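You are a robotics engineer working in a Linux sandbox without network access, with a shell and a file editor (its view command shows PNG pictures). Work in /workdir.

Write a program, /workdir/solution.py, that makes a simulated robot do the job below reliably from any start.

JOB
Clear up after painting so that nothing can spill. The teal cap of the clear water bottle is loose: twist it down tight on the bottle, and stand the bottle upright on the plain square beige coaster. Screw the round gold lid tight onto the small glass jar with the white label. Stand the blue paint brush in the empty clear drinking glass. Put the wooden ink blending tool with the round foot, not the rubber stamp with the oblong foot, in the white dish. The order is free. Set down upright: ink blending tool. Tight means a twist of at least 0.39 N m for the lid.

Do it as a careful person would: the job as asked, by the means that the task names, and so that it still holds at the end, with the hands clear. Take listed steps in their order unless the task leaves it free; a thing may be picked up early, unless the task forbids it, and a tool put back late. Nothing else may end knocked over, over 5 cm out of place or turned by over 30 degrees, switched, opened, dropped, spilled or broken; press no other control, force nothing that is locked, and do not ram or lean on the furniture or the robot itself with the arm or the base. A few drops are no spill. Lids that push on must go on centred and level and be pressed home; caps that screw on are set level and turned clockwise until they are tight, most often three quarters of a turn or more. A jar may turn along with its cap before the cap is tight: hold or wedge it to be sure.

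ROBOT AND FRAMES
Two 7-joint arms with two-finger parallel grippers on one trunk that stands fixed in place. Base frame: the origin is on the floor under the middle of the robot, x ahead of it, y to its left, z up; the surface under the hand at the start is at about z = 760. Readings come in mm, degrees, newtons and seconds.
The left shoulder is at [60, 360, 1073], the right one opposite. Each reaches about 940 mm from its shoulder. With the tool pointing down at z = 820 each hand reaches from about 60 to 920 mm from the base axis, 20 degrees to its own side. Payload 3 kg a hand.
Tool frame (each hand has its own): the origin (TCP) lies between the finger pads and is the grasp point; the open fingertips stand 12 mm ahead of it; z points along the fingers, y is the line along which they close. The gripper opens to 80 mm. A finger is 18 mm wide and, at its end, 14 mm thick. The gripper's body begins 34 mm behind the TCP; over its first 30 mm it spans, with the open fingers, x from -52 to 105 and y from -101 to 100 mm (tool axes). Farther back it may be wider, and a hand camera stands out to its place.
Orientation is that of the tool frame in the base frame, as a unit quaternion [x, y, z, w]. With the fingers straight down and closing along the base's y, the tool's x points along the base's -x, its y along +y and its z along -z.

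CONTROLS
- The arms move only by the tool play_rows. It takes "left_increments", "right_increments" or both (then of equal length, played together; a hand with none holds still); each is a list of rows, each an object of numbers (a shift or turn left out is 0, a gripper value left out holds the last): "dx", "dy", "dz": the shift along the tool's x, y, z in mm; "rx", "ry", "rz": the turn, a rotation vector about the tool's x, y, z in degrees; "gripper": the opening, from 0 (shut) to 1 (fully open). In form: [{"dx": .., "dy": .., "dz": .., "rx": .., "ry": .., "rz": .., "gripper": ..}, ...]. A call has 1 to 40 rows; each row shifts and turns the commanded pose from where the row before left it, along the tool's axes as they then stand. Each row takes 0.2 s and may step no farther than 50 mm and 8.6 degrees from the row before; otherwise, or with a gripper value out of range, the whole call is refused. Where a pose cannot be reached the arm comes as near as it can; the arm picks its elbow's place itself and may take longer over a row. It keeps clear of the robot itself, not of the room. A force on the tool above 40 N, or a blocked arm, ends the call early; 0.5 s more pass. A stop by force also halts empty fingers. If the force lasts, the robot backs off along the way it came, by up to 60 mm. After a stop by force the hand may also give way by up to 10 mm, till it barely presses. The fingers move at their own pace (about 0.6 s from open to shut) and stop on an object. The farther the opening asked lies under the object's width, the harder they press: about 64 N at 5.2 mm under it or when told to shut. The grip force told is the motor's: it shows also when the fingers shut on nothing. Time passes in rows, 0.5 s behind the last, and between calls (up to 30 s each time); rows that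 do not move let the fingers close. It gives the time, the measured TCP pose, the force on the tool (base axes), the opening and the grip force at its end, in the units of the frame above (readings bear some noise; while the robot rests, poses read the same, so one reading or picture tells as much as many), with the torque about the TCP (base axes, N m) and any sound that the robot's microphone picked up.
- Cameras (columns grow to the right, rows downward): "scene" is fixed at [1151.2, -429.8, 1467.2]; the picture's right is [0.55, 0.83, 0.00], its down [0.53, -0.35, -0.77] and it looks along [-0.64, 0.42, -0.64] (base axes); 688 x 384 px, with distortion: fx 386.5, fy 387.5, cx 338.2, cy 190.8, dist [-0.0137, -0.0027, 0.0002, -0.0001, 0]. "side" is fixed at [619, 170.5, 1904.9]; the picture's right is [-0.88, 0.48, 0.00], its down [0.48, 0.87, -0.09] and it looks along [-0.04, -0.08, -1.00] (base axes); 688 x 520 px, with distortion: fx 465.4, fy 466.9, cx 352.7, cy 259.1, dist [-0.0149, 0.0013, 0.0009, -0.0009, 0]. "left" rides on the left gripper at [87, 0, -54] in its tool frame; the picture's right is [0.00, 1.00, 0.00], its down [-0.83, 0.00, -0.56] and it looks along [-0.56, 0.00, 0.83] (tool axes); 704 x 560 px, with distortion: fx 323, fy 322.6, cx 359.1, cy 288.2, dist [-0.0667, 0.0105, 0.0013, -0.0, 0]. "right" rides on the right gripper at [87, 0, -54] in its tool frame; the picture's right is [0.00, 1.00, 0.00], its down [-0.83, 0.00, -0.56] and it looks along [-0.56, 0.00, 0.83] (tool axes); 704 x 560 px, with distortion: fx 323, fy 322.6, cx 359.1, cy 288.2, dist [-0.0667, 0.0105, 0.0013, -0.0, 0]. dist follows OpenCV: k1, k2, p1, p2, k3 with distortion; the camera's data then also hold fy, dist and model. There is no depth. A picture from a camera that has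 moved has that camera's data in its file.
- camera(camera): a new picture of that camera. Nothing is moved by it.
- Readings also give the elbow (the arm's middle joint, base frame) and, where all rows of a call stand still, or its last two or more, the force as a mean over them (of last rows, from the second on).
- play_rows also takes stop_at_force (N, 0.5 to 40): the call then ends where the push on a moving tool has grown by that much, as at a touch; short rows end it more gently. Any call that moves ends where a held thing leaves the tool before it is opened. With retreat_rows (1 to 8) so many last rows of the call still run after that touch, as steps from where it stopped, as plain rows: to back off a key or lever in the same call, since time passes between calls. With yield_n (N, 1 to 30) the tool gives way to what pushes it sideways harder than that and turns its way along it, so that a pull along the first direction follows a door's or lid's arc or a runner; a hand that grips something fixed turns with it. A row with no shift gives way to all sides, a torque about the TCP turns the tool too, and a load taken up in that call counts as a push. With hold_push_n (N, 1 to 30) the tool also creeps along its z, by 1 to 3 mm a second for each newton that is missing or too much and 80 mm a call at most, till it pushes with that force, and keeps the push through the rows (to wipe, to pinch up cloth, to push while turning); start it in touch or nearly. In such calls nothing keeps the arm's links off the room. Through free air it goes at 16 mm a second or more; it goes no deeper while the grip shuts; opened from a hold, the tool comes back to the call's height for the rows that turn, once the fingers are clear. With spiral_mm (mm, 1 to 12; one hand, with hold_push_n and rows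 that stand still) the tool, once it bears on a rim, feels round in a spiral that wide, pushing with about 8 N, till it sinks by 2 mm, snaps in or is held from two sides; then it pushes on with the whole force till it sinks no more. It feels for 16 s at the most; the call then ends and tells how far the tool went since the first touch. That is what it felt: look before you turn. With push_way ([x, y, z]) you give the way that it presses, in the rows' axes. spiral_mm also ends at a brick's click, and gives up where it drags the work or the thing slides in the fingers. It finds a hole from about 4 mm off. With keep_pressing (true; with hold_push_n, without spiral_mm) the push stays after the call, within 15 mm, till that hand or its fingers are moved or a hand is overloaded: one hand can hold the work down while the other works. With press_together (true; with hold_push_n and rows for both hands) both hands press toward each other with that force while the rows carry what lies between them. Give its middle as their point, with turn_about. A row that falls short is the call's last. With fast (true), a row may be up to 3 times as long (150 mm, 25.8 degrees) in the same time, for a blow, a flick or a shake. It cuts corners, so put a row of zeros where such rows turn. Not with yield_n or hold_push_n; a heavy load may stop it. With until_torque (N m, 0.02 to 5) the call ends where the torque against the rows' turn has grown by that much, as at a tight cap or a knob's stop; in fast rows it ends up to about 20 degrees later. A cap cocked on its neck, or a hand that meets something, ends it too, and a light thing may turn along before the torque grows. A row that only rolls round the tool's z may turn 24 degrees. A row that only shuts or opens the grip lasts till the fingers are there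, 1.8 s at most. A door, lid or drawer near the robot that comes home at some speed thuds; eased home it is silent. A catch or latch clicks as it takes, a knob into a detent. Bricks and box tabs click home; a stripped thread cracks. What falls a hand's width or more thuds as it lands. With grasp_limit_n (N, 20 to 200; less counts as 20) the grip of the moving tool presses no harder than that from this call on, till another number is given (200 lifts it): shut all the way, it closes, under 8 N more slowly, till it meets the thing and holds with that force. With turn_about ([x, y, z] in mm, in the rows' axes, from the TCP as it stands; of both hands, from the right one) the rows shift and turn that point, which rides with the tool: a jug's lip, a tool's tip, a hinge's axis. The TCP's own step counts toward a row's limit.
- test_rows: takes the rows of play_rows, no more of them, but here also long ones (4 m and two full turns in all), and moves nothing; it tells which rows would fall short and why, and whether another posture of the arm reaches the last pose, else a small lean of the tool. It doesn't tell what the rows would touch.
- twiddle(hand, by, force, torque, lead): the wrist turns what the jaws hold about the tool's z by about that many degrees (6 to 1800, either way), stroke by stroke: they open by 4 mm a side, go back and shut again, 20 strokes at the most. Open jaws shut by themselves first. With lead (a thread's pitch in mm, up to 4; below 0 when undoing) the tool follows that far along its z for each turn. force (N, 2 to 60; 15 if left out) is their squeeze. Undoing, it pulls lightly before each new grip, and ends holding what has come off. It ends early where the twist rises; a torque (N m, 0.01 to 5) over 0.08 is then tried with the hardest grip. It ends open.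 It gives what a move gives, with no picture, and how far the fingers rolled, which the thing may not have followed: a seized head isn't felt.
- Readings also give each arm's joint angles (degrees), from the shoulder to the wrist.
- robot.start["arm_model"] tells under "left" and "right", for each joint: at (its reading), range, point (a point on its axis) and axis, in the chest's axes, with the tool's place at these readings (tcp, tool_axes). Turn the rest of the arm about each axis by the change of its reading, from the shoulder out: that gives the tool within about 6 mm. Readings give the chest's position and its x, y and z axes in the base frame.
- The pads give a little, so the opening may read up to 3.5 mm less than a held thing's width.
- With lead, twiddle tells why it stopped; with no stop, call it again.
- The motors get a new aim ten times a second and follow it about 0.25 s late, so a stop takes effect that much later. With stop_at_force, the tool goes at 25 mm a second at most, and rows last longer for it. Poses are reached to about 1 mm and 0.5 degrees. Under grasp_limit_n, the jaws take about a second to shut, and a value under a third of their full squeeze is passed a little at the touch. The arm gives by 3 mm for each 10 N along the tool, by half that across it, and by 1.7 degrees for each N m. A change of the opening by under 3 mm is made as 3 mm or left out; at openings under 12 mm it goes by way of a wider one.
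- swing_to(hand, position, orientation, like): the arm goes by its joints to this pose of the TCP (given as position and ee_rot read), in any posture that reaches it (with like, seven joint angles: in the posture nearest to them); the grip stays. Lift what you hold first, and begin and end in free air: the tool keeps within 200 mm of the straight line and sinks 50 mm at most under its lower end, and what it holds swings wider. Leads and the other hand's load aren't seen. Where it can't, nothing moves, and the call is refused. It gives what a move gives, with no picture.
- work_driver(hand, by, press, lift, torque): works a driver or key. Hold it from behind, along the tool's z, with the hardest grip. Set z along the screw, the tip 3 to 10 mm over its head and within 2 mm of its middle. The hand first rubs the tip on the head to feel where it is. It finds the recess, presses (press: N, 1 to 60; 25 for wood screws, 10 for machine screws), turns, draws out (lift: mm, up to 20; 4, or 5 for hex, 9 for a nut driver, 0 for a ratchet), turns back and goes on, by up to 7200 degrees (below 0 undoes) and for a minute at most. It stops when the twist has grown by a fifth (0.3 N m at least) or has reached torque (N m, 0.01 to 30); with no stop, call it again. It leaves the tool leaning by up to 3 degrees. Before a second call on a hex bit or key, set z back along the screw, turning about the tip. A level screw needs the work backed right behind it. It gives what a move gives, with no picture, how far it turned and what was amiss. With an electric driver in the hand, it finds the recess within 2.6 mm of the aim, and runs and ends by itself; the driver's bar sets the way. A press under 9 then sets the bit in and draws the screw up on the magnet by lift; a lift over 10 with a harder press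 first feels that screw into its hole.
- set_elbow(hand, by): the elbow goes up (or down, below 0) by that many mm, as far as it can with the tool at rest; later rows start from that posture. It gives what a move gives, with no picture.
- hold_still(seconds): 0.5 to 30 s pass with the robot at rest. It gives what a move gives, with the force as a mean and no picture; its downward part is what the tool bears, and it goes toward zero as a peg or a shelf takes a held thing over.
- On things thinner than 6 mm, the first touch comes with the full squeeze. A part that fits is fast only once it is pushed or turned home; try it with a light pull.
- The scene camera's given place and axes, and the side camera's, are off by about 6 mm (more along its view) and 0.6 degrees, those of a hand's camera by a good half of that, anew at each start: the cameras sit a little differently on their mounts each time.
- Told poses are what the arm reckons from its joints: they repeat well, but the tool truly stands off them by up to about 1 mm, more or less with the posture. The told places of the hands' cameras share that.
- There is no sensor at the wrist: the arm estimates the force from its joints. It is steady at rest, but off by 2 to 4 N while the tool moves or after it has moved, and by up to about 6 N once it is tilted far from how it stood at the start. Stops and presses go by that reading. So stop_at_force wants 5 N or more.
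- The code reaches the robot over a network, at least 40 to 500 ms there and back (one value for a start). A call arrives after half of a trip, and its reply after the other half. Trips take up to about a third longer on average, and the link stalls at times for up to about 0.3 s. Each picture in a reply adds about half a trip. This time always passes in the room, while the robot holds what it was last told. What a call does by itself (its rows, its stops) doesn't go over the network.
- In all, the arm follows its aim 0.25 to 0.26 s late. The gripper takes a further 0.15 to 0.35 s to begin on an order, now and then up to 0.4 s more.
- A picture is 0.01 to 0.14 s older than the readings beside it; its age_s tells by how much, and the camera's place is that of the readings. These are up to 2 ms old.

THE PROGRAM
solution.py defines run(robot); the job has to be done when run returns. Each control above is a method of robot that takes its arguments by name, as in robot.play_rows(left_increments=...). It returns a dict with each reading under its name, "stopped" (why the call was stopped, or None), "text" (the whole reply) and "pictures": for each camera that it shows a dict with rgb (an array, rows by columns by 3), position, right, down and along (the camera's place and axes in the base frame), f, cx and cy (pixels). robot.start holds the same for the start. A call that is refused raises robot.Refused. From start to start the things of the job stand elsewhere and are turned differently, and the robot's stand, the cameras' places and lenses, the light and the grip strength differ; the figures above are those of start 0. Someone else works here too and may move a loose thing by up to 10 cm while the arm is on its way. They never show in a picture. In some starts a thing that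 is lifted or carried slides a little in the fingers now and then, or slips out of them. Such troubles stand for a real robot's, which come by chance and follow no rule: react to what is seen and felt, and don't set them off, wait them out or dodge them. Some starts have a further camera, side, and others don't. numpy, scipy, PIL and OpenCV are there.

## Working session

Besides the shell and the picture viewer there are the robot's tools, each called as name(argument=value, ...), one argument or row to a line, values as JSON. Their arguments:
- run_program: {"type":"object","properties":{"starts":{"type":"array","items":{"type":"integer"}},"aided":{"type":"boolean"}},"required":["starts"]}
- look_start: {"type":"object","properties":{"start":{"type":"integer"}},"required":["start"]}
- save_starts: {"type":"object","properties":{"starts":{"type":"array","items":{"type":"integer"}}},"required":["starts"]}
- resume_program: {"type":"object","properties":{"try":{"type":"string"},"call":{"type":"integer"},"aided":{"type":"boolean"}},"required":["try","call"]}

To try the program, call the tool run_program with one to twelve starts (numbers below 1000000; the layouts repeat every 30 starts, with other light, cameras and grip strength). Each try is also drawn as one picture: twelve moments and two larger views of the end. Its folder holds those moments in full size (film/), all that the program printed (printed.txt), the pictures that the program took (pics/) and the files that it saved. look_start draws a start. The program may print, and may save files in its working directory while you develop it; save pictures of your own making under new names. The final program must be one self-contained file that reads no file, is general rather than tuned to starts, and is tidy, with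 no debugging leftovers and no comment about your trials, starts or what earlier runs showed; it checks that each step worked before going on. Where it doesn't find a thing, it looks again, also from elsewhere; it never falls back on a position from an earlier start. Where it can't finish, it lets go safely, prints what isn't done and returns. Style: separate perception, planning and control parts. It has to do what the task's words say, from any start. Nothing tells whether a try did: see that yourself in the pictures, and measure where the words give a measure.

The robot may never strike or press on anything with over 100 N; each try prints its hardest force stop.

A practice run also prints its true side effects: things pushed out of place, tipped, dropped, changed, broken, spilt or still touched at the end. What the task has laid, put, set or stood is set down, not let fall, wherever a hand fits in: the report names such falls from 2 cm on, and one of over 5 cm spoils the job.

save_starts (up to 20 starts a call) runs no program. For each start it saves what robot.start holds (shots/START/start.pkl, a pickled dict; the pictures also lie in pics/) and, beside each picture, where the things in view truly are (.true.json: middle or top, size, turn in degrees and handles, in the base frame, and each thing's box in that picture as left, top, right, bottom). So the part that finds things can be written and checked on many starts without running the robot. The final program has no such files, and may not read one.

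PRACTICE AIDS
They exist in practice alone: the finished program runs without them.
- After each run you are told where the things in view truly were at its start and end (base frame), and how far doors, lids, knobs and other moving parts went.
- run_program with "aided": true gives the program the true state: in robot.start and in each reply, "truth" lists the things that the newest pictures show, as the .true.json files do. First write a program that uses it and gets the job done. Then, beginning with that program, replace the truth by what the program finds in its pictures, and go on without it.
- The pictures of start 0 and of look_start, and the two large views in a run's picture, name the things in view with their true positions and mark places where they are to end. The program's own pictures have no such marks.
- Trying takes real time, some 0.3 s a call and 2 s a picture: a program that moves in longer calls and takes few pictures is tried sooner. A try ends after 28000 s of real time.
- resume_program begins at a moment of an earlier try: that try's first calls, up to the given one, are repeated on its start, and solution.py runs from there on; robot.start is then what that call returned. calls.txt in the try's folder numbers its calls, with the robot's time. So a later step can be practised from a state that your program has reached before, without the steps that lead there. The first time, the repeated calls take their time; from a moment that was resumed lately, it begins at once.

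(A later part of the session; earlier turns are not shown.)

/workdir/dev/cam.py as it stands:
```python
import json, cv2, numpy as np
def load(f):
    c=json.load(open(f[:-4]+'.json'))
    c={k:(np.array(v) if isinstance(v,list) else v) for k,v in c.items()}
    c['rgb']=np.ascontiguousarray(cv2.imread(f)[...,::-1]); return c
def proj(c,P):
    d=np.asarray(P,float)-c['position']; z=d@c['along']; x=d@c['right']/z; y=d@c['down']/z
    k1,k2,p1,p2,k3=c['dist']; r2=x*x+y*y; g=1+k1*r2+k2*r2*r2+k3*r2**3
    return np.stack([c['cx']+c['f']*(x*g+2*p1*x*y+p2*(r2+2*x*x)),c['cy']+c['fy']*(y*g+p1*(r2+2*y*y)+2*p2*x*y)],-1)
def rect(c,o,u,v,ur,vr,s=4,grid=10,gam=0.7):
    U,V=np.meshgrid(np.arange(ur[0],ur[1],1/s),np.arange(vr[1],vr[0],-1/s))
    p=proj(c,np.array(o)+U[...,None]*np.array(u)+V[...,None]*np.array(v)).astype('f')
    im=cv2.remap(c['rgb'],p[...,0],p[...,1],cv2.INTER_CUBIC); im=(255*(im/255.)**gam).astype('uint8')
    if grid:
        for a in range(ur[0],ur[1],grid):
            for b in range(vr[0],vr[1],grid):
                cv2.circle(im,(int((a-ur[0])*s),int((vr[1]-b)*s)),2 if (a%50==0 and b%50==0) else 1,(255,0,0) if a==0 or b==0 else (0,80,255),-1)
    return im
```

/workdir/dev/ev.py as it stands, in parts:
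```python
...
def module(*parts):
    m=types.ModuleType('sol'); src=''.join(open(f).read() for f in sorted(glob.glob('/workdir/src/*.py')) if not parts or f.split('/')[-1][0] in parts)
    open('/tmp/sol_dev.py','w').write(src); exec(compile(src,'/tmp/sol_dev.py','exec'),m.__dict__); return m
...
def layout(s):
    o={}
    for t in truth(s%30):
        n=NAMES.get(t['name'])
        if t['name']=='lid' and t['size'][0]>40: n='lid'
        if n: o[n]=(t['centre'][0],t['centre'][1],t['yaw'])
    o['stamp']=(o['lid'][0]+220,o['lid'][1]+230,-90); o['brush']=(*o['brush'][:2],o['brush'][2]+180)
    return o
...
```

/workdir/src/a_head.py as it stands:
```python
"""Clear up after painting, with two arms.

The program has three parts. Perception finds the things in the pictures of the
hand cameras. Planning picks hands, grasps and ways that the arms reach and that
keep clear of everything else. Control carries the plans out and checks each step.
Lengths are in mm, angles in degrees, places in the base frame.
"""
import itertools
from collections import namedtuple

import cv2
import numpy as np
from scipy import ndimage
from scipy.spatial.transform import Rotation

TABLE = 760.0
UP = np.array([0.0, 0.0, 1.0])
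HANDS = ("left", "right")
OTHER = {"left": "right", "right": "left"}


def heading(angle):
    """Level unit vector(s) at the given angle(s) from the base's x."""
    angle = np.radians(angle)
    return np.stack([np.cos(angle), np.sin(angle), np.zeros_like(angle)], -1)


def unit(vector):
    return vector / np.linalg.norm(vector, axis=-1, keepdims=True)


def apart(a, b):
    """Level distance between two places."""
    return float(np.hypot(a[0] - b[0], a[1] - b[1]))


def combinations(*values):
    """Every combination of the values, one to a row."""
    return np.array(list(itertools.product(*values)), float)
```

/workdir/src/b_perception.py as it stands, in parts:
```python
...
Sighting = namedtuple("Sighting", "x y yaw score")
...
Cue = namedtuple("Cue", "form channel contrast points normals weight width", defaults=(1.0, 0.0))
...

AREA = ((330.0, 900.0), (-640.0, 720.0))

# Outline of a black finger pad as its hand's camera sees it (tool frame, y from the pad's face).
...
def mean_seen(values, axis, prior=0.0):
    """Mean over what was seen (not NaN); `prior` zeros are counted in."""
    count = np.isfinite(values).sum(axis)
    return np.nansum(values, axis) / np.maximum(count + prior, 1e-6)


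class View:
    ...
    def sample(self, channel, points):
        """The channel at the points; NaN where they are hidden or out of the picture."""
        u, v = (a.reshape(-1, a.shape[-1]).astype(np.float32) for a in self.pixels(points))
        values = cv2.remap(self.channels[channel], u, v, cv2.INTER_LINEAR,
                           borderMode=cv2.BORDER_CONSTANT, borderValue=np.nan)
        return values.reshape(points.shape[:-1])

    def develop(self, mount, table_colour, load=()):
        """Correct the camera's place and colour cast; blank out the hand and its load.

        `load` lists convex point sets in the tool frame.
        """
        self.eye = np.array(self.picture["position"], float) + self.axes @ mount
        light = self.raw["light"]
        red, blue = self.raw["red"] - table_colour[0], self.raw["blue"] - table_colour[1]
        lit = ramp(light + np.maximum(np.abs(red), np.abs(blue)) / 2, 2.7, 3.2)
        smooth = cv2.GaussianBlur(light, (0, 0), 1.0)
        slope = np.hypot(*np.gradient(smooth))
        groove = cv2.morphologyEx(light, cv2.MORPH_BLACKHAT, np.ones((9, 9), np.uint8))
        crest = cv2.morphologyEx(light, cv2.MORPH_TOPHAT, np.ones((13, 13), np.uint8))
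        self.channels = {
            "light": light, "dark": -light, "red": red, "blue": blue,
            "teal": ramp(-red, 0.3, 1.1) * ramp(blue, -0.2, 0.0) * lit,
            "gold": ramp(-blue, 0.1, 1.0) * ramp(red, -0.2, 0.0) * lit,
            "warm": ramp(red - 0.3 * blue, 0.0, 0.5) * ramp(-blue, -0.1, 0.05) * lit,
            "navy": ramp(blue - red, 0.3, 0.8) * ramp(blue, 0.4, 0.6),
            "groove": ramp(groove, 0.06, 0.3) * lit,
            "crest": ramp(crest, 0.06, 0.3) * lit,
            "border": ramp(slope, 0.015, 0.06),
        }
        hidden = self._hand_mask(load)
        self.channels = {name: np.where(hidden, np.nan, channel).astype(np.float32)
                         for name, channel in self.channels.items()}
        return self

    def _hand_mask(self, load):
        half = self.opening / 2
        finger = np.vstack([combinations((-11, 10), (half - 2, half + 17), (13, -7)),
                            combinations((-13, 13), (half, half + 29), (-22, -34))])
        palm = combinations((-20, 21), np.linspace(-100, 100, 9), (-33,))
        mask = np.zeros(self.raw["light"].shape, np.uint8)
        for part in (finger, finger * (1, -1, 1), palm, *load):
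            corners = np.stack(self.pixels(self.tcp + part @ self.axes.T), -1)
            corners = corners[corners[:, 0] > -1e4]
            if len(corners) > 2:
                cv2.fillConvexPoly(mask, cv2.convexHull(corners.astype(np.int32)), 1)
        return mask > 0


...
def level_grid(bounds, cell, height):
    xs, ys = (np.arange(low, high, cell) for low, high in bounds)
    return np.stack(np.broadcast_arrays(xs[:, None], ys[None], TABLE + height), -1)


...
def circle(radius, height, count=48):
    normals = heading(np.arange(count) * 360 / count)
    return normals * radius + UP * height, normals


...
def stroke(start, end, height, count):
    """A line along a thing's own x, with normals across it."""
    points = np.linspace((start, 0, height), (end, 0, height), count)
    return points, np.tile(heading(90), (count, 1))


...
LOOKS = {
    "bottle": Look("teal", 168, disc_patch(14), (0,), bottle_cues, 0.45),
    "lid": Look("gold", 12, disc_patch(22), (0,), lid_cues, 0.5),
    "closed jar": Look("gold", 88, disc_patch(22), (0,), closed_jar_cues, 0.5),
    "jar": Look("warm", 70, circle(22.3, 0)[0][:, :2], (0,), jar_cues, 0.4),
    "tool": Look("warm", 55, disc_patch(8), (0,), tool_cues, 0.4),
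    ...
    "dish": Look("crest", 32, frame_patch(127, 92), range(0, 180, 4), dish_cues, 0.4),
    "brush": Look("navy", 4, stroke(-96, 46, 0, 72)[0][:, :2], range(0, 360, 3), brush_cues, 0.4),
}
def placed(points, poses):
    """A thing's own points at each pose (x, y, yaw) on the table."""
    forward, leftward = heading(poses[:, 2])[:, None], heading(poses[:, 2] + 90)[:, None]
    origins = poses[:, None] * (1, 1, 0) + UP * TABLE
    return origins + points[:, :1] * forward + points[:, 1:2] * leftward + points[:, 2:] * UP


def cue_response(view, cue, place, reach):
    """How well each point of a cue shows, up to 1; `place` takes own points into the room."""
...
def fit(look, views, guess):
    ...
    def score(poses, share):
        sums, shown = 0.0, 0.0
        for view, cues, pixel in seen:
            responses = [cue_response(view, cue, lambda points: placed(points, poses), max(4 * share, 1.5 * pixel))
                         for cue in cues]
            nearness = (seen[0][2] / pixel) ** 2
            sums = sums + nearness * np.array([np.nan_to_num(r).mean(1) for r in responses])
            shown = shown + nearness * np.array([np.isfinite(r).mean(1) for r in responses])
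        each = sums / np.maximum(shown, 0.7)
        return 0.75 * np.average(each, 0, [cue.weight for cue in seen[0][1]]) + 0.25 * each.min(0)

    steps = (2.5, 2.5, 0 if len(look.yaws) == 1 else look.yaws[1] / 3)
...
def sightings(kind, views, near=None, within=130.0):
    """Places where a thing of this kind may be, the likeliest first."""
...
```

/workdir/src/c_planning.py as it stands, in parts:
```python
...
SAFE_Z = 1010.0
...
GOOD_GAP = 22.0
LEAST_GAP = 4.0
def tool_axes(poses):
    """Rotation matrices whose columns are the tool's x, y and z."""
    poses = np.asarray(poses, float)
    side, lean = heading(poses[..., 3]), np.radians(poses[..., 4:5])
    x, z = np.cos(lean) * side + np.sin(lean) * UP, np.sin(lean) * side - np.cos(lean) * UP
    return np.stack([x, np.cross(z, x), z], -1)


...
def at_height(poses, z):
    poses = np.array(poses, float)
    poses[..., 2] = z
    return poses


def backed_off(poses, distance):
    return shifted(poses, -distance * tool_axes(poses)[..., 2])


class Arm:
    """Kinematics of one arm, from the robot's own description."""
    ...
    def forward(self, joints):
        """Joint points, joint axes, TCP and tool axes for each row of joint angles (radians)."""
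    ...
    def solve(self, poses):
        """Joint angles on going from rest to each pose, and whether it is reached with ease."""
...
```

```bash
cd /workdir
python3 - <<'E'
s=open('src/b_perception.py').read()
s=s.replace('''            "border":''','''            "bare": (np.abs(red - 0.04) < 0.16) & (np.abs(blue + 0.15) < 0.28) & (light > 3.4) & (slope < 0.06),
            "bulky": (np.abs(red) > 0.55) | (blue < -0.6) | (light < 3.2),
            "border":''')
s=s.replace('''    def _hand_mask(self''','''    def over(self, support):
        """The same view, for things that stand on a support of this height."""
        view = copy.copy(self)
        view.eye = self.eye - support * UP
        return view

    def _hand_mask(self''')
s=s.replace('''        each = sums / np.maximum(shown, 0.7)
        return 0.75 * np.average(each, 0, [cue.weight for cue in seen[0][1]]) + 0.25 * each.min(0)
''','''        weights = np.array([cue.weight for cue in seen[0][1]])
        worst = np.where(shown > 0.4, sums / np.maximum(shown, 0.4), 0.7).min(0)
        mean = weights @ sums / np.maximum(weights @ shown, 0.55 * weights.sum())
        return 0.75 * mean + 0.25 * np.minimum(worst, mean)
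''')
s=s.replace('range(0, 360, 3), brush_cues, 0.4)','range(0, 360, 3), brush_cues, 0.42)')
s+='''def find(kind, views, near=None, within=130.0, away_from=()):
    """The best sighting that is good enough and not at one of the given places, or None."""
    for sighting in sightings(kind, views, near, within):
        if sighting.score >= LOOKS[kind].least and all(apart(sighting, place) > 28 for place in away_from):
            return sighting
    return None


def brush_stands_in(glass, views):
    """Whether a blue handle runs from the floor of the glass out over its rim."""
    middle = np.array([glass.x, glass.y, TABLE])
    feet = middle + np.vstack([circle(radius, 11, count)[0] for radius, count in ((0, 1), (12, 8), (24, 16))])
    ways = unit(middle + circle(29, 100, 48)[0][:, None] - feet)
    lines = (feet[:, None] + ways[:, :, None] * np.linspace(50, 145, 16)[:, None]).reshape(-1, 16, 3)
    shown = []
    for view in sorted(views, key=lambda view: apart(view.eye, glass))[:3]:
        across = unit(np.cross(ways.reshape(-1, 1, 3), lines - view.eye))
        cue = Cue("ridge", "blue", 0.4, lines, across, width=4.0)
        shown.append(np.nan_to_num(cue_response(view, cue, lambda points: points, 4.0)).mean(1))
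    return np.mean(shown, 0).max() > 0.3


def find_all(views):
    """Sightings of all the things that the views show."""
    found = {}
    for kind in ("bottle", "glass", "dish", "coaster", "brush", "closed jar"):
        found[kind] = find(kind, views)
    if found["closed jar"] is None:
        found["jar"], found["lid"] = find("jar", views), find("lid", views)
    gold = [found[kind] for kind in ("closed jar", "jar", "lid") if found.get(kind)]
    found["stamp"] = find("stamp", views, away_from=gold)
    found["tool"] = find("tool", views, away_from=gold + [found["stamp"]] * bool(found["stamp"]))
    if found["glass"] and brush_stands_in(found["glass"], views):
        found["brush"], found["standing brush"] = None, found["glass"]
    return {kind: sighting for kind, sighting in found.items() if sighting}


def table_map(views):
    """Over a grid on the table: where it is bare, where covered, and where by something bulky."""
    grid = level_grid(AREA, MAP_CELL, 0)
    bare = np.any([view.sample("bare", grid) > 0.5 for view in views], 0)
    bare = ndimage.binary_opening(ndimage.median_filter(bare, 3), iterations=2)
    covered = ndimage.binary_opening(np.maximum.accumulate(bare, axis=0) & ~bare, iterations=2)
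    bulky = mean_seen(np.array([view.sample("bulky", grid + 15 * UP) for view in views]), 0) > 0.6
    return grid, bare, covered, ndimage.binary_opening(covered & bulky)


'''
s=s.replace("AREA = ((330.0, 900.0), (-640.0, 720.0))\n","AREA = ((330.0, 930.0), (-640.0, 720.0))\nMAP_CELL = 4.0\n")
open('src/b_perception.py','w').write(s)
s=open('src/a_head.py').read().replace("import itertools","import copy\nimport itertools"); open('src/a_head.py','w').write(s)
E
cat >> src/c_planning.py <<'E'
# Things as upright prisms: half length, half width, rounding, height.
SOLIDS = {
    "bottle": ((0, 0, 28, 127), (0, 0, 22, 142), (0, 0, 16, 178)),
    "lid": ((0, 0, 23.5, 15),),
    "jar": ((0, 0, 28, 66), (0, 0, 24, 88)),
    "closed jar": ((0, 0, 28, 66), (0, 0, 24, 94)),
    "tool": ((0, 0, 17, 27), (0, 0, 11, 77)),
    "stamp": ((26, 16, 0, 20), (0, 0, 15, 64)),
    "glass": ((0, 0, 36, 100),),
    "coaster": ((45, 45, 0, 4),),
    "dish": ((55, 37.5, 10, 32),),
    "brush": ((96, 0, 4.5, 9),),
    "standing brush": ((0, 0, 80, 205),),
}
BULKY_HEIGHT, COVERED_HEIGHT = 32.0, 65.0
SUPPORT = {None: 0.0, "coaster": 4.0, "dish": 7.0, "glass": 9.0, "jar": 79.5}

# How a thing is taken from above: TCP over its foot, its width there, the opening
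# to come with, the squeeze, the leans that may be used, and the radius of its foot.
Grip = namedtuple("Grip", "height width opening force leans foot")
GRIPS = {
    "bottle": Grip(168.0, 32.0, 56.0, 60.0, (0, -15, 15, -30, 30), 28.0),
    "lid": Grip(15.5, 47.0, 66.0, 45.0, (0,), 23.5),
    "closed jar": Grip(90.0, 47.0, 66.0, 50.0, (0, -15, 15, -30, 30), 28.0),
    "jar": Grip(86.0, 42.0, 66.0, 30.0, (0, -15, 15, -30, 30), 28.0),
    "tool": Grip(58.0, 21.0, 46.0, 30.0, (0, -15, 15, -30, 30), 17.0),
    "brush": Grip(14.0, 8.0, 28.0, 30.0, (0,), 4.5),
}


def balls(xs, ys, zs, radius):
    return combinations(xs, ys, zs, (radius,))


# The hand as balls (x, y, z, radius) in the tool frame.
HAND_BALLS = np.vstack([
    balls((-9, 9), np.linspace(-92, 92, 12), (-44,), 10), balls((0,), np.linspace(-80, 80, 9), (-62, -84), 24),
    balls((-47,), (-10, 10), (-51, -75), 8), balls((-38,), (0,), (-63,), 17),
    balls((93,), (0,), (-67,), 22), balls((45, 62), (0,), (-86,), 10),
    balls((0,), (0,), (-137,), 49), balls((0,), (-78, 78), (-125,), 22)])


def finger_balls(opening):
    sides = np.array([-1, 1])
    return np.vstack([balls((-4, 4), sides * (opening / 2 + 7), (5,), 8),
                      balls((0,), sides * (opening / 2 + 9), (-8,), 10),
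                      balls((0,), sides * (opening / 2 + 15), (-24,), 13)])


def outside(points, sighting, solid):
    """Level distance of points from a thing's prism."""
    own = (points[..., :2] - sighting[:2]) @ heading([sighting.yaw, sighting.yaw + 90])[:, :2].T
    return np.linalg.norm(np.maximum(np.abs(own) - solid[:2], 0), axis=-1) - solid[2]


def best_of(poses, gaps, costs=0.0):
    """The pose with the most room for the least cost, and its merit."""
    merits = np.where(gaps >= LEAST_GAP, np.minimum(gaps, GOOD_GAP) - costs, -np.inf)
    return poses[np.argmax(merits)], float(merits.max())


class Scene:
    """What stands where on the table, and how much room that leaves the arms."""

    def __init__(self, arms, things, grid, bare, covered, bulky):
        self.arms, self.things = arms, things
        own = np.zeros_like(bare)
        for name, sighting in things.items():
            own |= outside(grid, sighting, SOLIDS[name][0]) < 14
        table = ndimage.binary_closing(np.maximum.accumulate(bare, axis=0), np.ones((1, 45)))
        self.distances = {name: ndimage.distance_transform_edt(~np.pad(mask, 1, constant_values=True)) * MAP_CELL
                          for name, mask in (("taken", ~(bare | own & table)), ("covered", covered & ~own),
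                                             ("bulky", bulky & ~own))}

    def distance_to(self, name, points):
        cells = np.rint((points[..., :2] - (AREA[0][0], AREA[1][0])) / MAP_CELL).astype(int) + 1
        cells = np.clip(cells, 0, np.array(self.distances[name].shape) - 1)
        return self.distances[name][cells[..., 0], cells[..., 1]]

    def room_at(self, points, ignore=()):
        """Radius of bare table around each point."""
        room = self.distance_to("taken", points)
        for name, sighting in self.things.items():
            if name not in ignore:
                room = np.minimum(room, outside(points, sighting, SOLIDS[name][0]))
        return room

    def free_spots(self, radius, ignore=()):
        spots = level_grid(AREA, 30.0, 0).reshape(-1, 3)
        return spots[self.room_at(spots, ignore) > radius]

    def _body(self, hand, poses, own):
        """Balls of the wrist, the hand and `own` at each pose; which are the wrist's; what is in reach."""
        arm = self.arms[hand]
        joints, reached = arm.solve(poses)
        points, axes, tcp, tool = arm.forward(joints)
        wrist, inward = points[:, 5], -np.sign(arm.points[0, 1] * arm.axes[5, 1])
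        to_elbow = unit(points[:, 3] - wrist)
        links = np.stack([tcp - 190 * tool[..., 2], tcp - 240 * tool[..., 2], wrist, wrist + 70 * to_elbow,
                          wrist + 150 * to_elbow, wrist + 85 * inward * axes[:, 5]], 1)
        own = np.vstack([HAND_BALLS, own])
        centres = np.concatenate([links, poses[:, None, :3] + own[:, :3] @ tool_axes(poses).transpose(0, 2, 1)], 1)
        radii = np.concatenate([(53, 53, 58, 60, 64, 48), own[:, 3]])
        rigid = links.shape[1] + len(HAND_BALLS)
        reached &= (centres[:, :rigid, 2] - radii[:rigid]).min(1) > TABLE + 3
        reached &= (centres[..., 0] + radii).max(1) < AREA[0][1] + 15
        return centres, radii, np.arange(len(radii)) < links.shape[1], reached

    def _obstacles(self, centres, of_wrist, ignore):
        """Level distance of the centres from each obstacle, with the obstacle's top."""
        yield self.distance_to("bulky", centres), TABLE + BULKY_HEIGHT
        yield np.where(of_wrist, self.distance_to("covered", centres), np.inf), TABLE + COVERED_HEIGHT
        for name, sighting in self.things.items():
            if name not in ignore:
                for solid in SOLIDS[name]:
                    yield outside(centres, sighting, solid).clip(0), TABLE + solid[3]

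    def gaps(self, hand, poses, opening, ignore=()):
        """Least distance of the arm from any obstacle at each pose; -inf out of reach."""
        centres, radii, of_wrist, reached = self._body(hand, poses, finger_balls(opening))
        reached &= self.arms[hand].solve(at_height(poses, np.maximum(poses[:, 2], SAFE_Z)))[1]
        least = np.min([(np.hypot(aside, (centres[..., 2] - top).clip(0)) - radii).min(1)
                        for aside, top in self._obstacles(centres, of_wrist, ignore)], 0)
        return np.where(reached, least, -np.inf)

    def low_way(self, hand, start, end, name, underside):
        """Poses that carry a thing from over `start` to over `end`, no higher than need be."""
        margin, count = 18.0, 36
        level = min(start[2], end[2])
        start, end = at_height(start, level), at_height(end, level)
        share = np.linspace(0, 1, count)[:, None]
        detours = np.pad(combinations(*[np.arange(-200, 201, 50)] * 2), ((0, 0), (0, 3)))
        ways = start + share * (end - start) + np.sin(np.pi * share) * detours[:, None]
        own = np.vstack([finger_balls(GRIPS[name].width), np.pad(underside, ((0, 0), (0, 1)))])
        centres, radii, of_wrist, reached = self._body(hand, ways.reshape(-1, 5), own)
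        lows = centres[..., 2] - radii
        lifts = [np.where(aside < radii + margin, top + margin - lows, 0).max(1)
                 for aside, top in self._obstacles(centres, of_wrist, (name,))]
        lift = np.max(lifts + [TABLE + margin - lows.min(1)], 0).reshape(len(ways), count)
        ways[..., 2] += ndimage.maximum_filter1d(lift, 5, axis=1)
        off_table = (self.distance_to("taken", ways) == 0) * 60
        steps = np.linalg.norm(np.gradient(ways[..., :2], axis=1), axis=-1) + 2
        costs = (steps * (25 + ways[..., 2] - level + off_table)).sum(1)
        return ways[np.argmin(costs + 1e7 * (~reached).reshape(len(ways), count).sum(1))]


TURNS = np.arange(-60.0, 421.0, 10.0)


def ring_of_poses(place, height, lean):
    return combinations((place[0],), (place[1],), (TABLE + height,), TURNS, (lean,))


def plan_pose(scene, hand, name, place, support, lean, near_turn=180.0):
    """The best pose in which a hand holds a round thing that stands at a place, and its merit."""
    poses = ring_of_poses(place, support + GRIPS[name].height, lean)
    gaps = scene.gaps(hand, poses, GRIPS[name].opening, (name,))
    return best_of(poses, gaps, np.abs(poses[:, 3] - near_turn) / 60 + abs(lean) / 10)


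def plan_transfer(scene, name, place, support=0.0, standing_on=0.0):
    """The hand and grasp that take a round thing to a place, or None."""
    options = []
    for hand, lean in itertools.product(HANDS, GRIPS[name].leans):
        grasp, merit = plan_pose(scene, hand, name, scene.things[name], standing_on, lean)
        if np.isfinite(merit):
            options.append((merit + plan_pose(scene, hand, name, place, support, lean, grasp[3])[1], hand, grasp))
    merit, *plan = max(options, key=lambda option: option[0], default=(-np.inf,))
    return plan if np.isfinite(merit) else None


def plan_relay(scene, name, radius):
    """A roomy spot that both arms reach, or None."""
    spots = scene.free_spots(radius, (name,))
    for arm in scene.arms.values():
        poses = np.hstack([at_height(spots, TABLE + 60), np.tile((180, 0), (len(spots), 1))])
        spots = spots[arm.solve(poses)[1]]
    return spots[np.argmax(scene.room_at(spots, (name,)))] if len(spots) else None


def plan_roll(scene, hand, name, place, height):
    """The longest clockwise roll of an upright hand over a cap: its first pose and its angle."""
    poses = ring_of_poses(place, height, 0)
    runs, count = ndimage.label(scene.gaps(hand, poses, GRIPS[name].opening, (name, "jar")) > 9)
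    if not count:
        return None, 0.0
    run = poses[runs == np.argmax(np.bincount(runs)[1:]) + 1]
    spare = max(len(run) - 25, 0) // 2
    return run[-1 - spare], float(run[-1 - spare, 3] - run[0, 3])


def plan_lid(scene):
    """The hand and grasp that take the lid to the jar and can roll it on, or None."""
    options = []
    for hand in HANDS:
        grasp, merit = plan_pose(scene, hand, "lid", scene.things["lid"], 0.0, 0.0, 220.0)
        angle = plan_roll(scene, hand, "lid", scene.things["jar"], SUPPORT["jar"] + GRIPS["lid"].height)[1]
        if np.isfinite(merit) and angle >= 70:
            reach = apart(scene.things["jar"], scene.arms[hand].points[0])
            options.append((merit + min(angle, 240) / 20 - reach / 100, hand, grasp))
    return max(options, key=lambda option: option[0])[1:] if options else None


# One hand holds the vessel from the side, its camera up. The other leans away from that
# camera and twists the cap between the turns `first` and `last`.
Hold = namedtuple("Hold", "holder pose first last merit")
HOLD_HEIGHTS = {"closed jar": (54.0,), "bottle": (75.0, 100.0)}
HOLD_LEAN, TWIST_LEAN, HOLD_SHORT, HOLD_APPROACH = 83.0, -30.0, 3.0, 42.0


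def plan_holds(scene, name, places, support=0.0):
    """For each place, the best way to tighten the vessel there (its merit is -inf if there is none)."""
    places = np.asarray(places, float)[:, :2]
    best = [Hold(None, None, 0.0, 0.0, -np.inf)] * len(places)

    def poses_at(height, turns, lean):
        poses = np.zeros((len(places), len(turns), 5))
        poses[..., :2], poses[..., 2:] = places[:, None], combinations((TABLE + support + height,), turns, (lean,))
        return poses

    def gaps(hand, poses, opening):
        return scene.gaps(hand, poses.reshape(-1, 5), opening, (name,)).reshape(poses.shape[:2])

    for holder, across in (("right", 90.0), ("left", 270.0)):
        turns = across + np.arange(-80, 81, 10)
        twist = gaps(OTHER[holder], poses_at(GRIPS[name].height, turns, TWIST_LEAN), GRIPS[name].opening)
        for height in HOLD_HEIGHTS[name]:
            poses = backed_off(poses_at(height, turns[3:-3], HOLD_LEAN), HOLD_SHORT)
            hold = np.minimum(gaps(holder, poses, 80), gaps(holder, backed_off(poses, HOLD_APPROACH), 80))
            for low, high in ((-3, 3), (-2, 2), (-3, 0), (0, 3)):
                stroke_gaps = [twist[:, 3 + step:len(turns) - 3 + step] for step in range(low, high + 1)]
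                costs = np.abs(turns[3:-3] - across) / 15 + (6 - high + low)
                for index, room in enumerate(np.min(stroke_gaps + [hold], 0)):
                    pose, merit = best_of(poses[index], room - 4, costs)
                    if merit > best[index].merit:
                        best[index] = Hold(holder, pose, pose[3] + 10 * high, pose[3] + 10 * low, merit)
    return best


def plan_workplace(scene, name):
    """The nearest spot to which a vessel can be taken and where both hands have room, or None."""
    spots = scene.free_spots(55.0, (name,))
    distances = np.linalg.norm(spots[:, :2] - scene.things[name][:2], axis=1)
    nearest = np.argsort(distances)[:140]
    merits = np.array([hold.merit for hold in plan_holds(scene, name, spots[nearest])]) - distances[nearest] / 25
    for index in np.argsort(-merits)[:8]:
        if np.isfinite(merits[index]) and plan_transfer(scene, name, spots[nearest[index]]):
            return spots[nearest[index]]
    return None


# The brush in the hand: the end of its handle and the way to its bristles (tool frame).
Brush = namedtuple("Brush", "tail way")
BRUSH_SLANT = 17.0


def brush_grasps(brush, offsets, leans):
    """Poses that pinch the lying brush; a lean over 0 tips the hand toward the bristles."""
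    poses = []
    for offset, lean, half_turns in itertools.product(offsets, leans, range(-3, 4)):
        lean = lean if half_turns % 2 else -lean
        pose = np.array([0, 0, 0, brush.yaw % 360 + 180 * half_turns, lean])
        tip = 12 * np.cos(np.radians(lean)) + 8.5 * np.sin(np.radians(abs(lean)))
        pose[:3] = (brush.x, brush.y, TABLE + tip + 1) + offset * heading(brush.yaw)
        poses.append(pose)
    return np.array([pose for pose in poses if TURNS[0] <= pose[3] <= TURNS[-1]])


def brush_in_hand(brush, pose):
    tail = np.array([brush.x, brush.y, TABLE + 4.3]) - 100 * heading(brush.yaw)
    return Brush((tail - pose[:3]) @ tool_axes(pose), heading(brush.yaw) @ tool_axes(pose))


def plan_standing(scene, hand, held):
    """The pose that stands the held brush in the glass, slanting away from the hand, and its merit."""
    side = np.sign(held.way[0])
    lean = np.degrees(np.arctan2(held.way[0], -held.way[2])) - side * BRUSH_SLANT
    poses = ring_of_poses(scene.things["glass"], SUPPORT["glass"], lean)
    poses[:, :3] -= 13 * side * heading(poses[:, 3]) + tool_axes(poses) @ held.tail
    gaps = np.minimum(*[scene.gaps(hand, option, 50.0, ("brush",)) for option in (poses, backed_off(poses, 30))])
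    middle = poses[np.isfinite(gaps), 3].mean() if np.isfinite(gaps).any() else 0.0
    return best_of(poses, gaps, np.abs(poses[:, 3] - middle) / 40)


def plan_brush(scene):
    """The hand and grasp that take the brush to the glass, or None."""
    options = []
    brush = scene.things["brush"]
    grasps = brush_grasps(brush, (25, 40, 62), (0, 15, 28))
    for hand in HANDS:
        for grasp, gap in zip(grasps, scene.gaps(hand, grasps, GRIPS["brush"].opening, ("brush",))):
            if gap >= LEAST_GAP:
                merit = min(gap, GOOD_GAP) + plan_standing(scene, hand, brush_in_hand(brush, grasp))[1]
                options.append((merit - abs(abs(grasp[4]) - 15) / 4 - apart(grasp, brush) / 8, hand, grasp))
    merit, *plan = max(options, key=lambda option: option[0], default=(-np.inf,))
    return plan if np.isfinite(merit) else None


def plan_brush_relay(scene):
    """A hand, a grasp and a pose that lay the brush where it can be taken to the glass, or None."""
    brush, opening = scene.things["brush"], GRIPS["brush"].opening
    grasps = brush_grasps(brush, (10, 35, -15, -40, 62, -65), (0,))
    spots = scene.free_spots(35.0, ("brush",))
    lays = np.array([(x, y, yaw) for x, y, _ in spots for yaw in brush.yaw + np.arange(-180, 181, 30)])
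    room = scene.room_at(placed(stroke(-100, 100, 0, 9)[0], lays), ("brush",)).min(1)
    costs = np.abs(lays[:, 1]) + np.abs(lays[:, 2] - brush.yaw) / 3 - 2 * room.clip(0, 70)
    lays = lays[room > 22][np.argsort(costs[room > 22])]
    for hand in sorted(HANDS, key=lambda hand: apart(scene.arms[hand].points[0], brush)):
        grasp, merit = best_of(grasps, scene.gaps(hand, grasps, opening, ("brush",)),
                               np.linalg.norm(grasps[:, :2] - brush[:2], axis=1) / 8 + np.abs(grasps[:, 3] - 180) / 60)
        if not np.isfinite(merit) or not len(lays):
            continue
        poses = np.tile(grasp, (len(lays), 1))
        poses[:, :2] = lays[:, :2] + (grasp[:2] - brush[:2]) @ heading(brush.yaw)[:2] * heading(lays[:, 2])[:, :2]
        poses[:, 3] += lays[:, 2] - brush.yaw
        for index in np.flatnonzero(scene.gaps(hand, poses, opening, ("brush",)) > 15)[:60]:
            trial = copy.copy(scene)
            trial.things = dict(scene.things, brush=Sighting(*lays[index], 1.0))
            if plan_brush(trial):
                return hand, grasp, poses[index]
    return None


E
cat > dev/sim.py <<'E'
import sys; sys.path.insert(0,'/workdir/dev')
from ev import *
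S=module('a','b','c')
def fake(s,L=None):
    st=start(s); arms={h:S.Arm(st['arm_model'][h],st['chest position'],st['chest axes']) for h in S.HANDS}
    L0=layout(s); L=L or L0; dx,dy=L0['lid'][0]-620,L0['lid'][1]+220
    g=S.level_grid(S.AREA,S.MAP_CELL,0); X=g[...,0]-dx; Y=g[...,1]-dy
    bx=lambda x,y,a,b:(abs(X-x)<a)&(abs(Y-y)<b)
    bulky=bx(840,110,34,47)|bx(840,220,34,47)|bx(795,395,32,47)|bx(850,-470,22,22)
    cov=bulky|bx(915,-244,77,162)|bx(965,50,57,72)|bx(900,490,100,60)
    return S.Scene(arms,{k:S.Sighting(*v,1.) for k,v in L.items()},g,(X>500)&~cov,cov,bulky)
def f(p): return 'NONE' if not p else '%s(%d,%d)'%(p[0][0],p[1][3],p[1][4])
def go(sc):
    T=sc.things; out=[]
    p=S.plan_transfer(sc,'tool',T['dish'],7); out.append('tool '+f(p)+('' if p else str(S.plan_relay(sc,'tool',40)))); T['tool']=T['dish']
    h=S.plan_holds(sc,'bottle',[T['bottle'][:2]])[0]; h2=S.plan_holds(sc,'bottle',[T['coaster'][:2]],4)[0]
    out.append('bot %.0f/%.0f %s'%(h.merit,h2.merit,f(S.plan_transfer(sc,'bottle',T['coaster'],4))))
    if max(h.merit,h2.merit)<0: out.append(str(S.plan_workplace(sc,'bottle')))
    T['bottle']=T['coaster']
    p=S.plan_lid(sc); out.append('lid '+f(p)+(' %d'%S.plan_roll(sc,p[0],'lid',T['jar'],95)[1] if p else ''))
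    T['closed jar']=T.pop('jar'); T.pop('lid')
    h=S.plan_holds(sc,'closed jar',[T['closed jar'][:2]])[0]; out.append('jar %.0f'%h.merit)
    if h.merit<0:
        w=S.plan_workplace(sc,'closed jar'); out.append('NOSPOT' if w is None else 'move %d'%S.apart(w,T['closed jar']))
    else: out.append('%s%d'%(h.holder[0],h.pose[3]))
    p=S.plan_brush(sc); out.append('brush '+f(p))
    if p: out.append(str(S.plan_standing(sc,p[0],S.brush_in_hand(T['brush'],p[1]))[0][3:].round()))
    else:
        p=S.plan_brush_relay(sc); out.append('relay '+f(p)+(str(p[2].round()) if p else ''))
    return ' '.join(out)
if __name__=='__main__':
    for s in range(30):
        t0=time.time(); print(s,go(fake(s)),'%.0fs'%(time.time()-t0))
E
python3 dev/sim.py
```

```text
0 tool l(160,0) bot 22/21 l(180,0) lid r(240,0) 280 jar -inf move 69 brush r(87,15) [220. -58.] 3s
1 tool l(180,0) bot 21/21 l(180,0) lid r(260,0) 280 jar 22 r90 brush r(273,15) [290. -58.] 1s
2 tool l(180,0) bot 21/20 r(180,0) lid r(230,0) 280 jar -inf move 68 brush r(313,15) [290. -58.] 3s
3 tool l(170,0) bot 11/22 l(180,0) lid r(240,0) 270 jar 20 r90 brush r(356,0) [300.  73.] 1s
4 tool l(150,-15) bot 22/22 l(180,0) lid l(220,0) 280 jar 5 r50 brush r(254,15) [220. -58.] 1s
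5 tool l(170,-15) bot 20/21 l(180,-15) lid r(220,0) 280 jar 5 r70 brush r(329,15) [250. -58.] 1s
6 tool l(180,0) bot 21/22 l(180,0) lid r(250,0) 280 jar 22 l270 brush NONE relay r(258,0)[673.  38. 773. 228.   0.] 2s
7 tool l(180,0) bot 21/22 l(180,0) lid r(220,0) 280 jar 22 r90 brush l(-55,15) [ 90. -58.] 2s
8 tool l(180,0) bot 22/11 l(180,0) lid l(220,0) 280 jar 4 r80 brush r(264,28) [200. -45.] 1s
9 tool l(150,0) bot -inf/22 r(180,0) lid r(220,0) 280 jar -inf move 216 brush r(205,-15) [300.  58.] 3s
10 tool l(190,0) bot 21/19 l(180,0) lid r(250,0) 280 jar 19 r140 brush r(330,15) [190. -58.] 2s
11 tool l(110,15) bot 21/21 l(180,0) lid r(240,0) 280 jar 22 r90 brush NONE relay r(118,0)[665.  41. 773. 118.   0.] 2s
12 tool l(-40,15) bot -inf/21 r(180,0) lid r(250,0) 280 jar 15 l290 brush r(90,15) [250. -58.] 1s
13 tool l(210,-15) bot 12/22 r(180,0) lid r(220,0) 120 jar -inf move 154 brush r(147,-15) [290.  58.] 3s
14 tool l(180,0) bot 21/22 l(180,0) lid r(220,0) 280 jar -inf move 92 brush r(119,-15) [70. 58.] 3s
15 tool l(180,0) bot 21/22 l(180,0) lid r(210,0) 280 jar 22 l270 brush l(185,-28) [160.  45.] 1s
16 tool l(180,0) bot 22/22 l(180,0) lid r(220,0) 280 jar -inf move 88 brush r(106,15) [250. -58.] 3s
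17 tool l(180,0) bot 22/22 l(180,0) lid r(220,0) 280 jar -inf move 99 brush l(5,15) [ 30. -58.] 3s
18 tool l(140,15) bot 22/22 l(180,0) lid r(270,0) 280 jar 22 r90 brush l(13,15) [ 60. -58.] 2s
19 tool l(180,0) bot 22/22 l(180,0) lid r(220,0) 280 jar 22 r90 brush r(108,15) [260. -58.] 1s
20 tool l(170,-15) bot 22/22 l(180,0) lid r(200,0) 280 jar 21 l280 brush r(243,15) [210. -58.] 1s
21 tool l(150,-15) bot -inf/-inf l(180,0) [ 660. -130.  760.] lid r(220,0) 120 jar -inf move 103 brush r(226,-15) [330.  58.] 5s
22 tool l(180,0) bot 21/21 l(180,0) lid r(110,0) 270 jar 22 r90 brush l(260,0) [ 90. -73.] 1s
23 tool l(180,0) bot 22/22 l(180,0) lid r(200,0) 280 jar 21 r110 brush l(78,-15) [200.  58.] 1s
24 tool r(180,-15) bot 21/22 l(180,0) lid r(220,0) 280 jar -inf move 111 brush r(182,15) [250. -58.] 2s
25 tool l(180,0) bot 18/16 r(180,0) lid r(220,0) 270 jar 3 r100 brush r(60,15) [180. -58.] 1s
26 tool l(180,0) bot 21/22 l(180,0) lid r(240,0) 270 jar 16 r50 brush r(171,15) [300. -58.] 1s
27 tool l(90,-30) bot 21/21 l(180,0) lid r(250,0) 280 jar 19 r110 brush r(268,-15) [320.  58.] 1s
28 tool l(160,-15) bot 22/22 l(180,0) lid r(220,0) 280 jar -inf move 59 brush r(292,15) [270. -58.] 3s
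29 tool l(220,0) bot 21/19 l(180,0) lid r(270,0) 280 jar 22 r90 brush r(284,-15) [70. 58.] 1s
```

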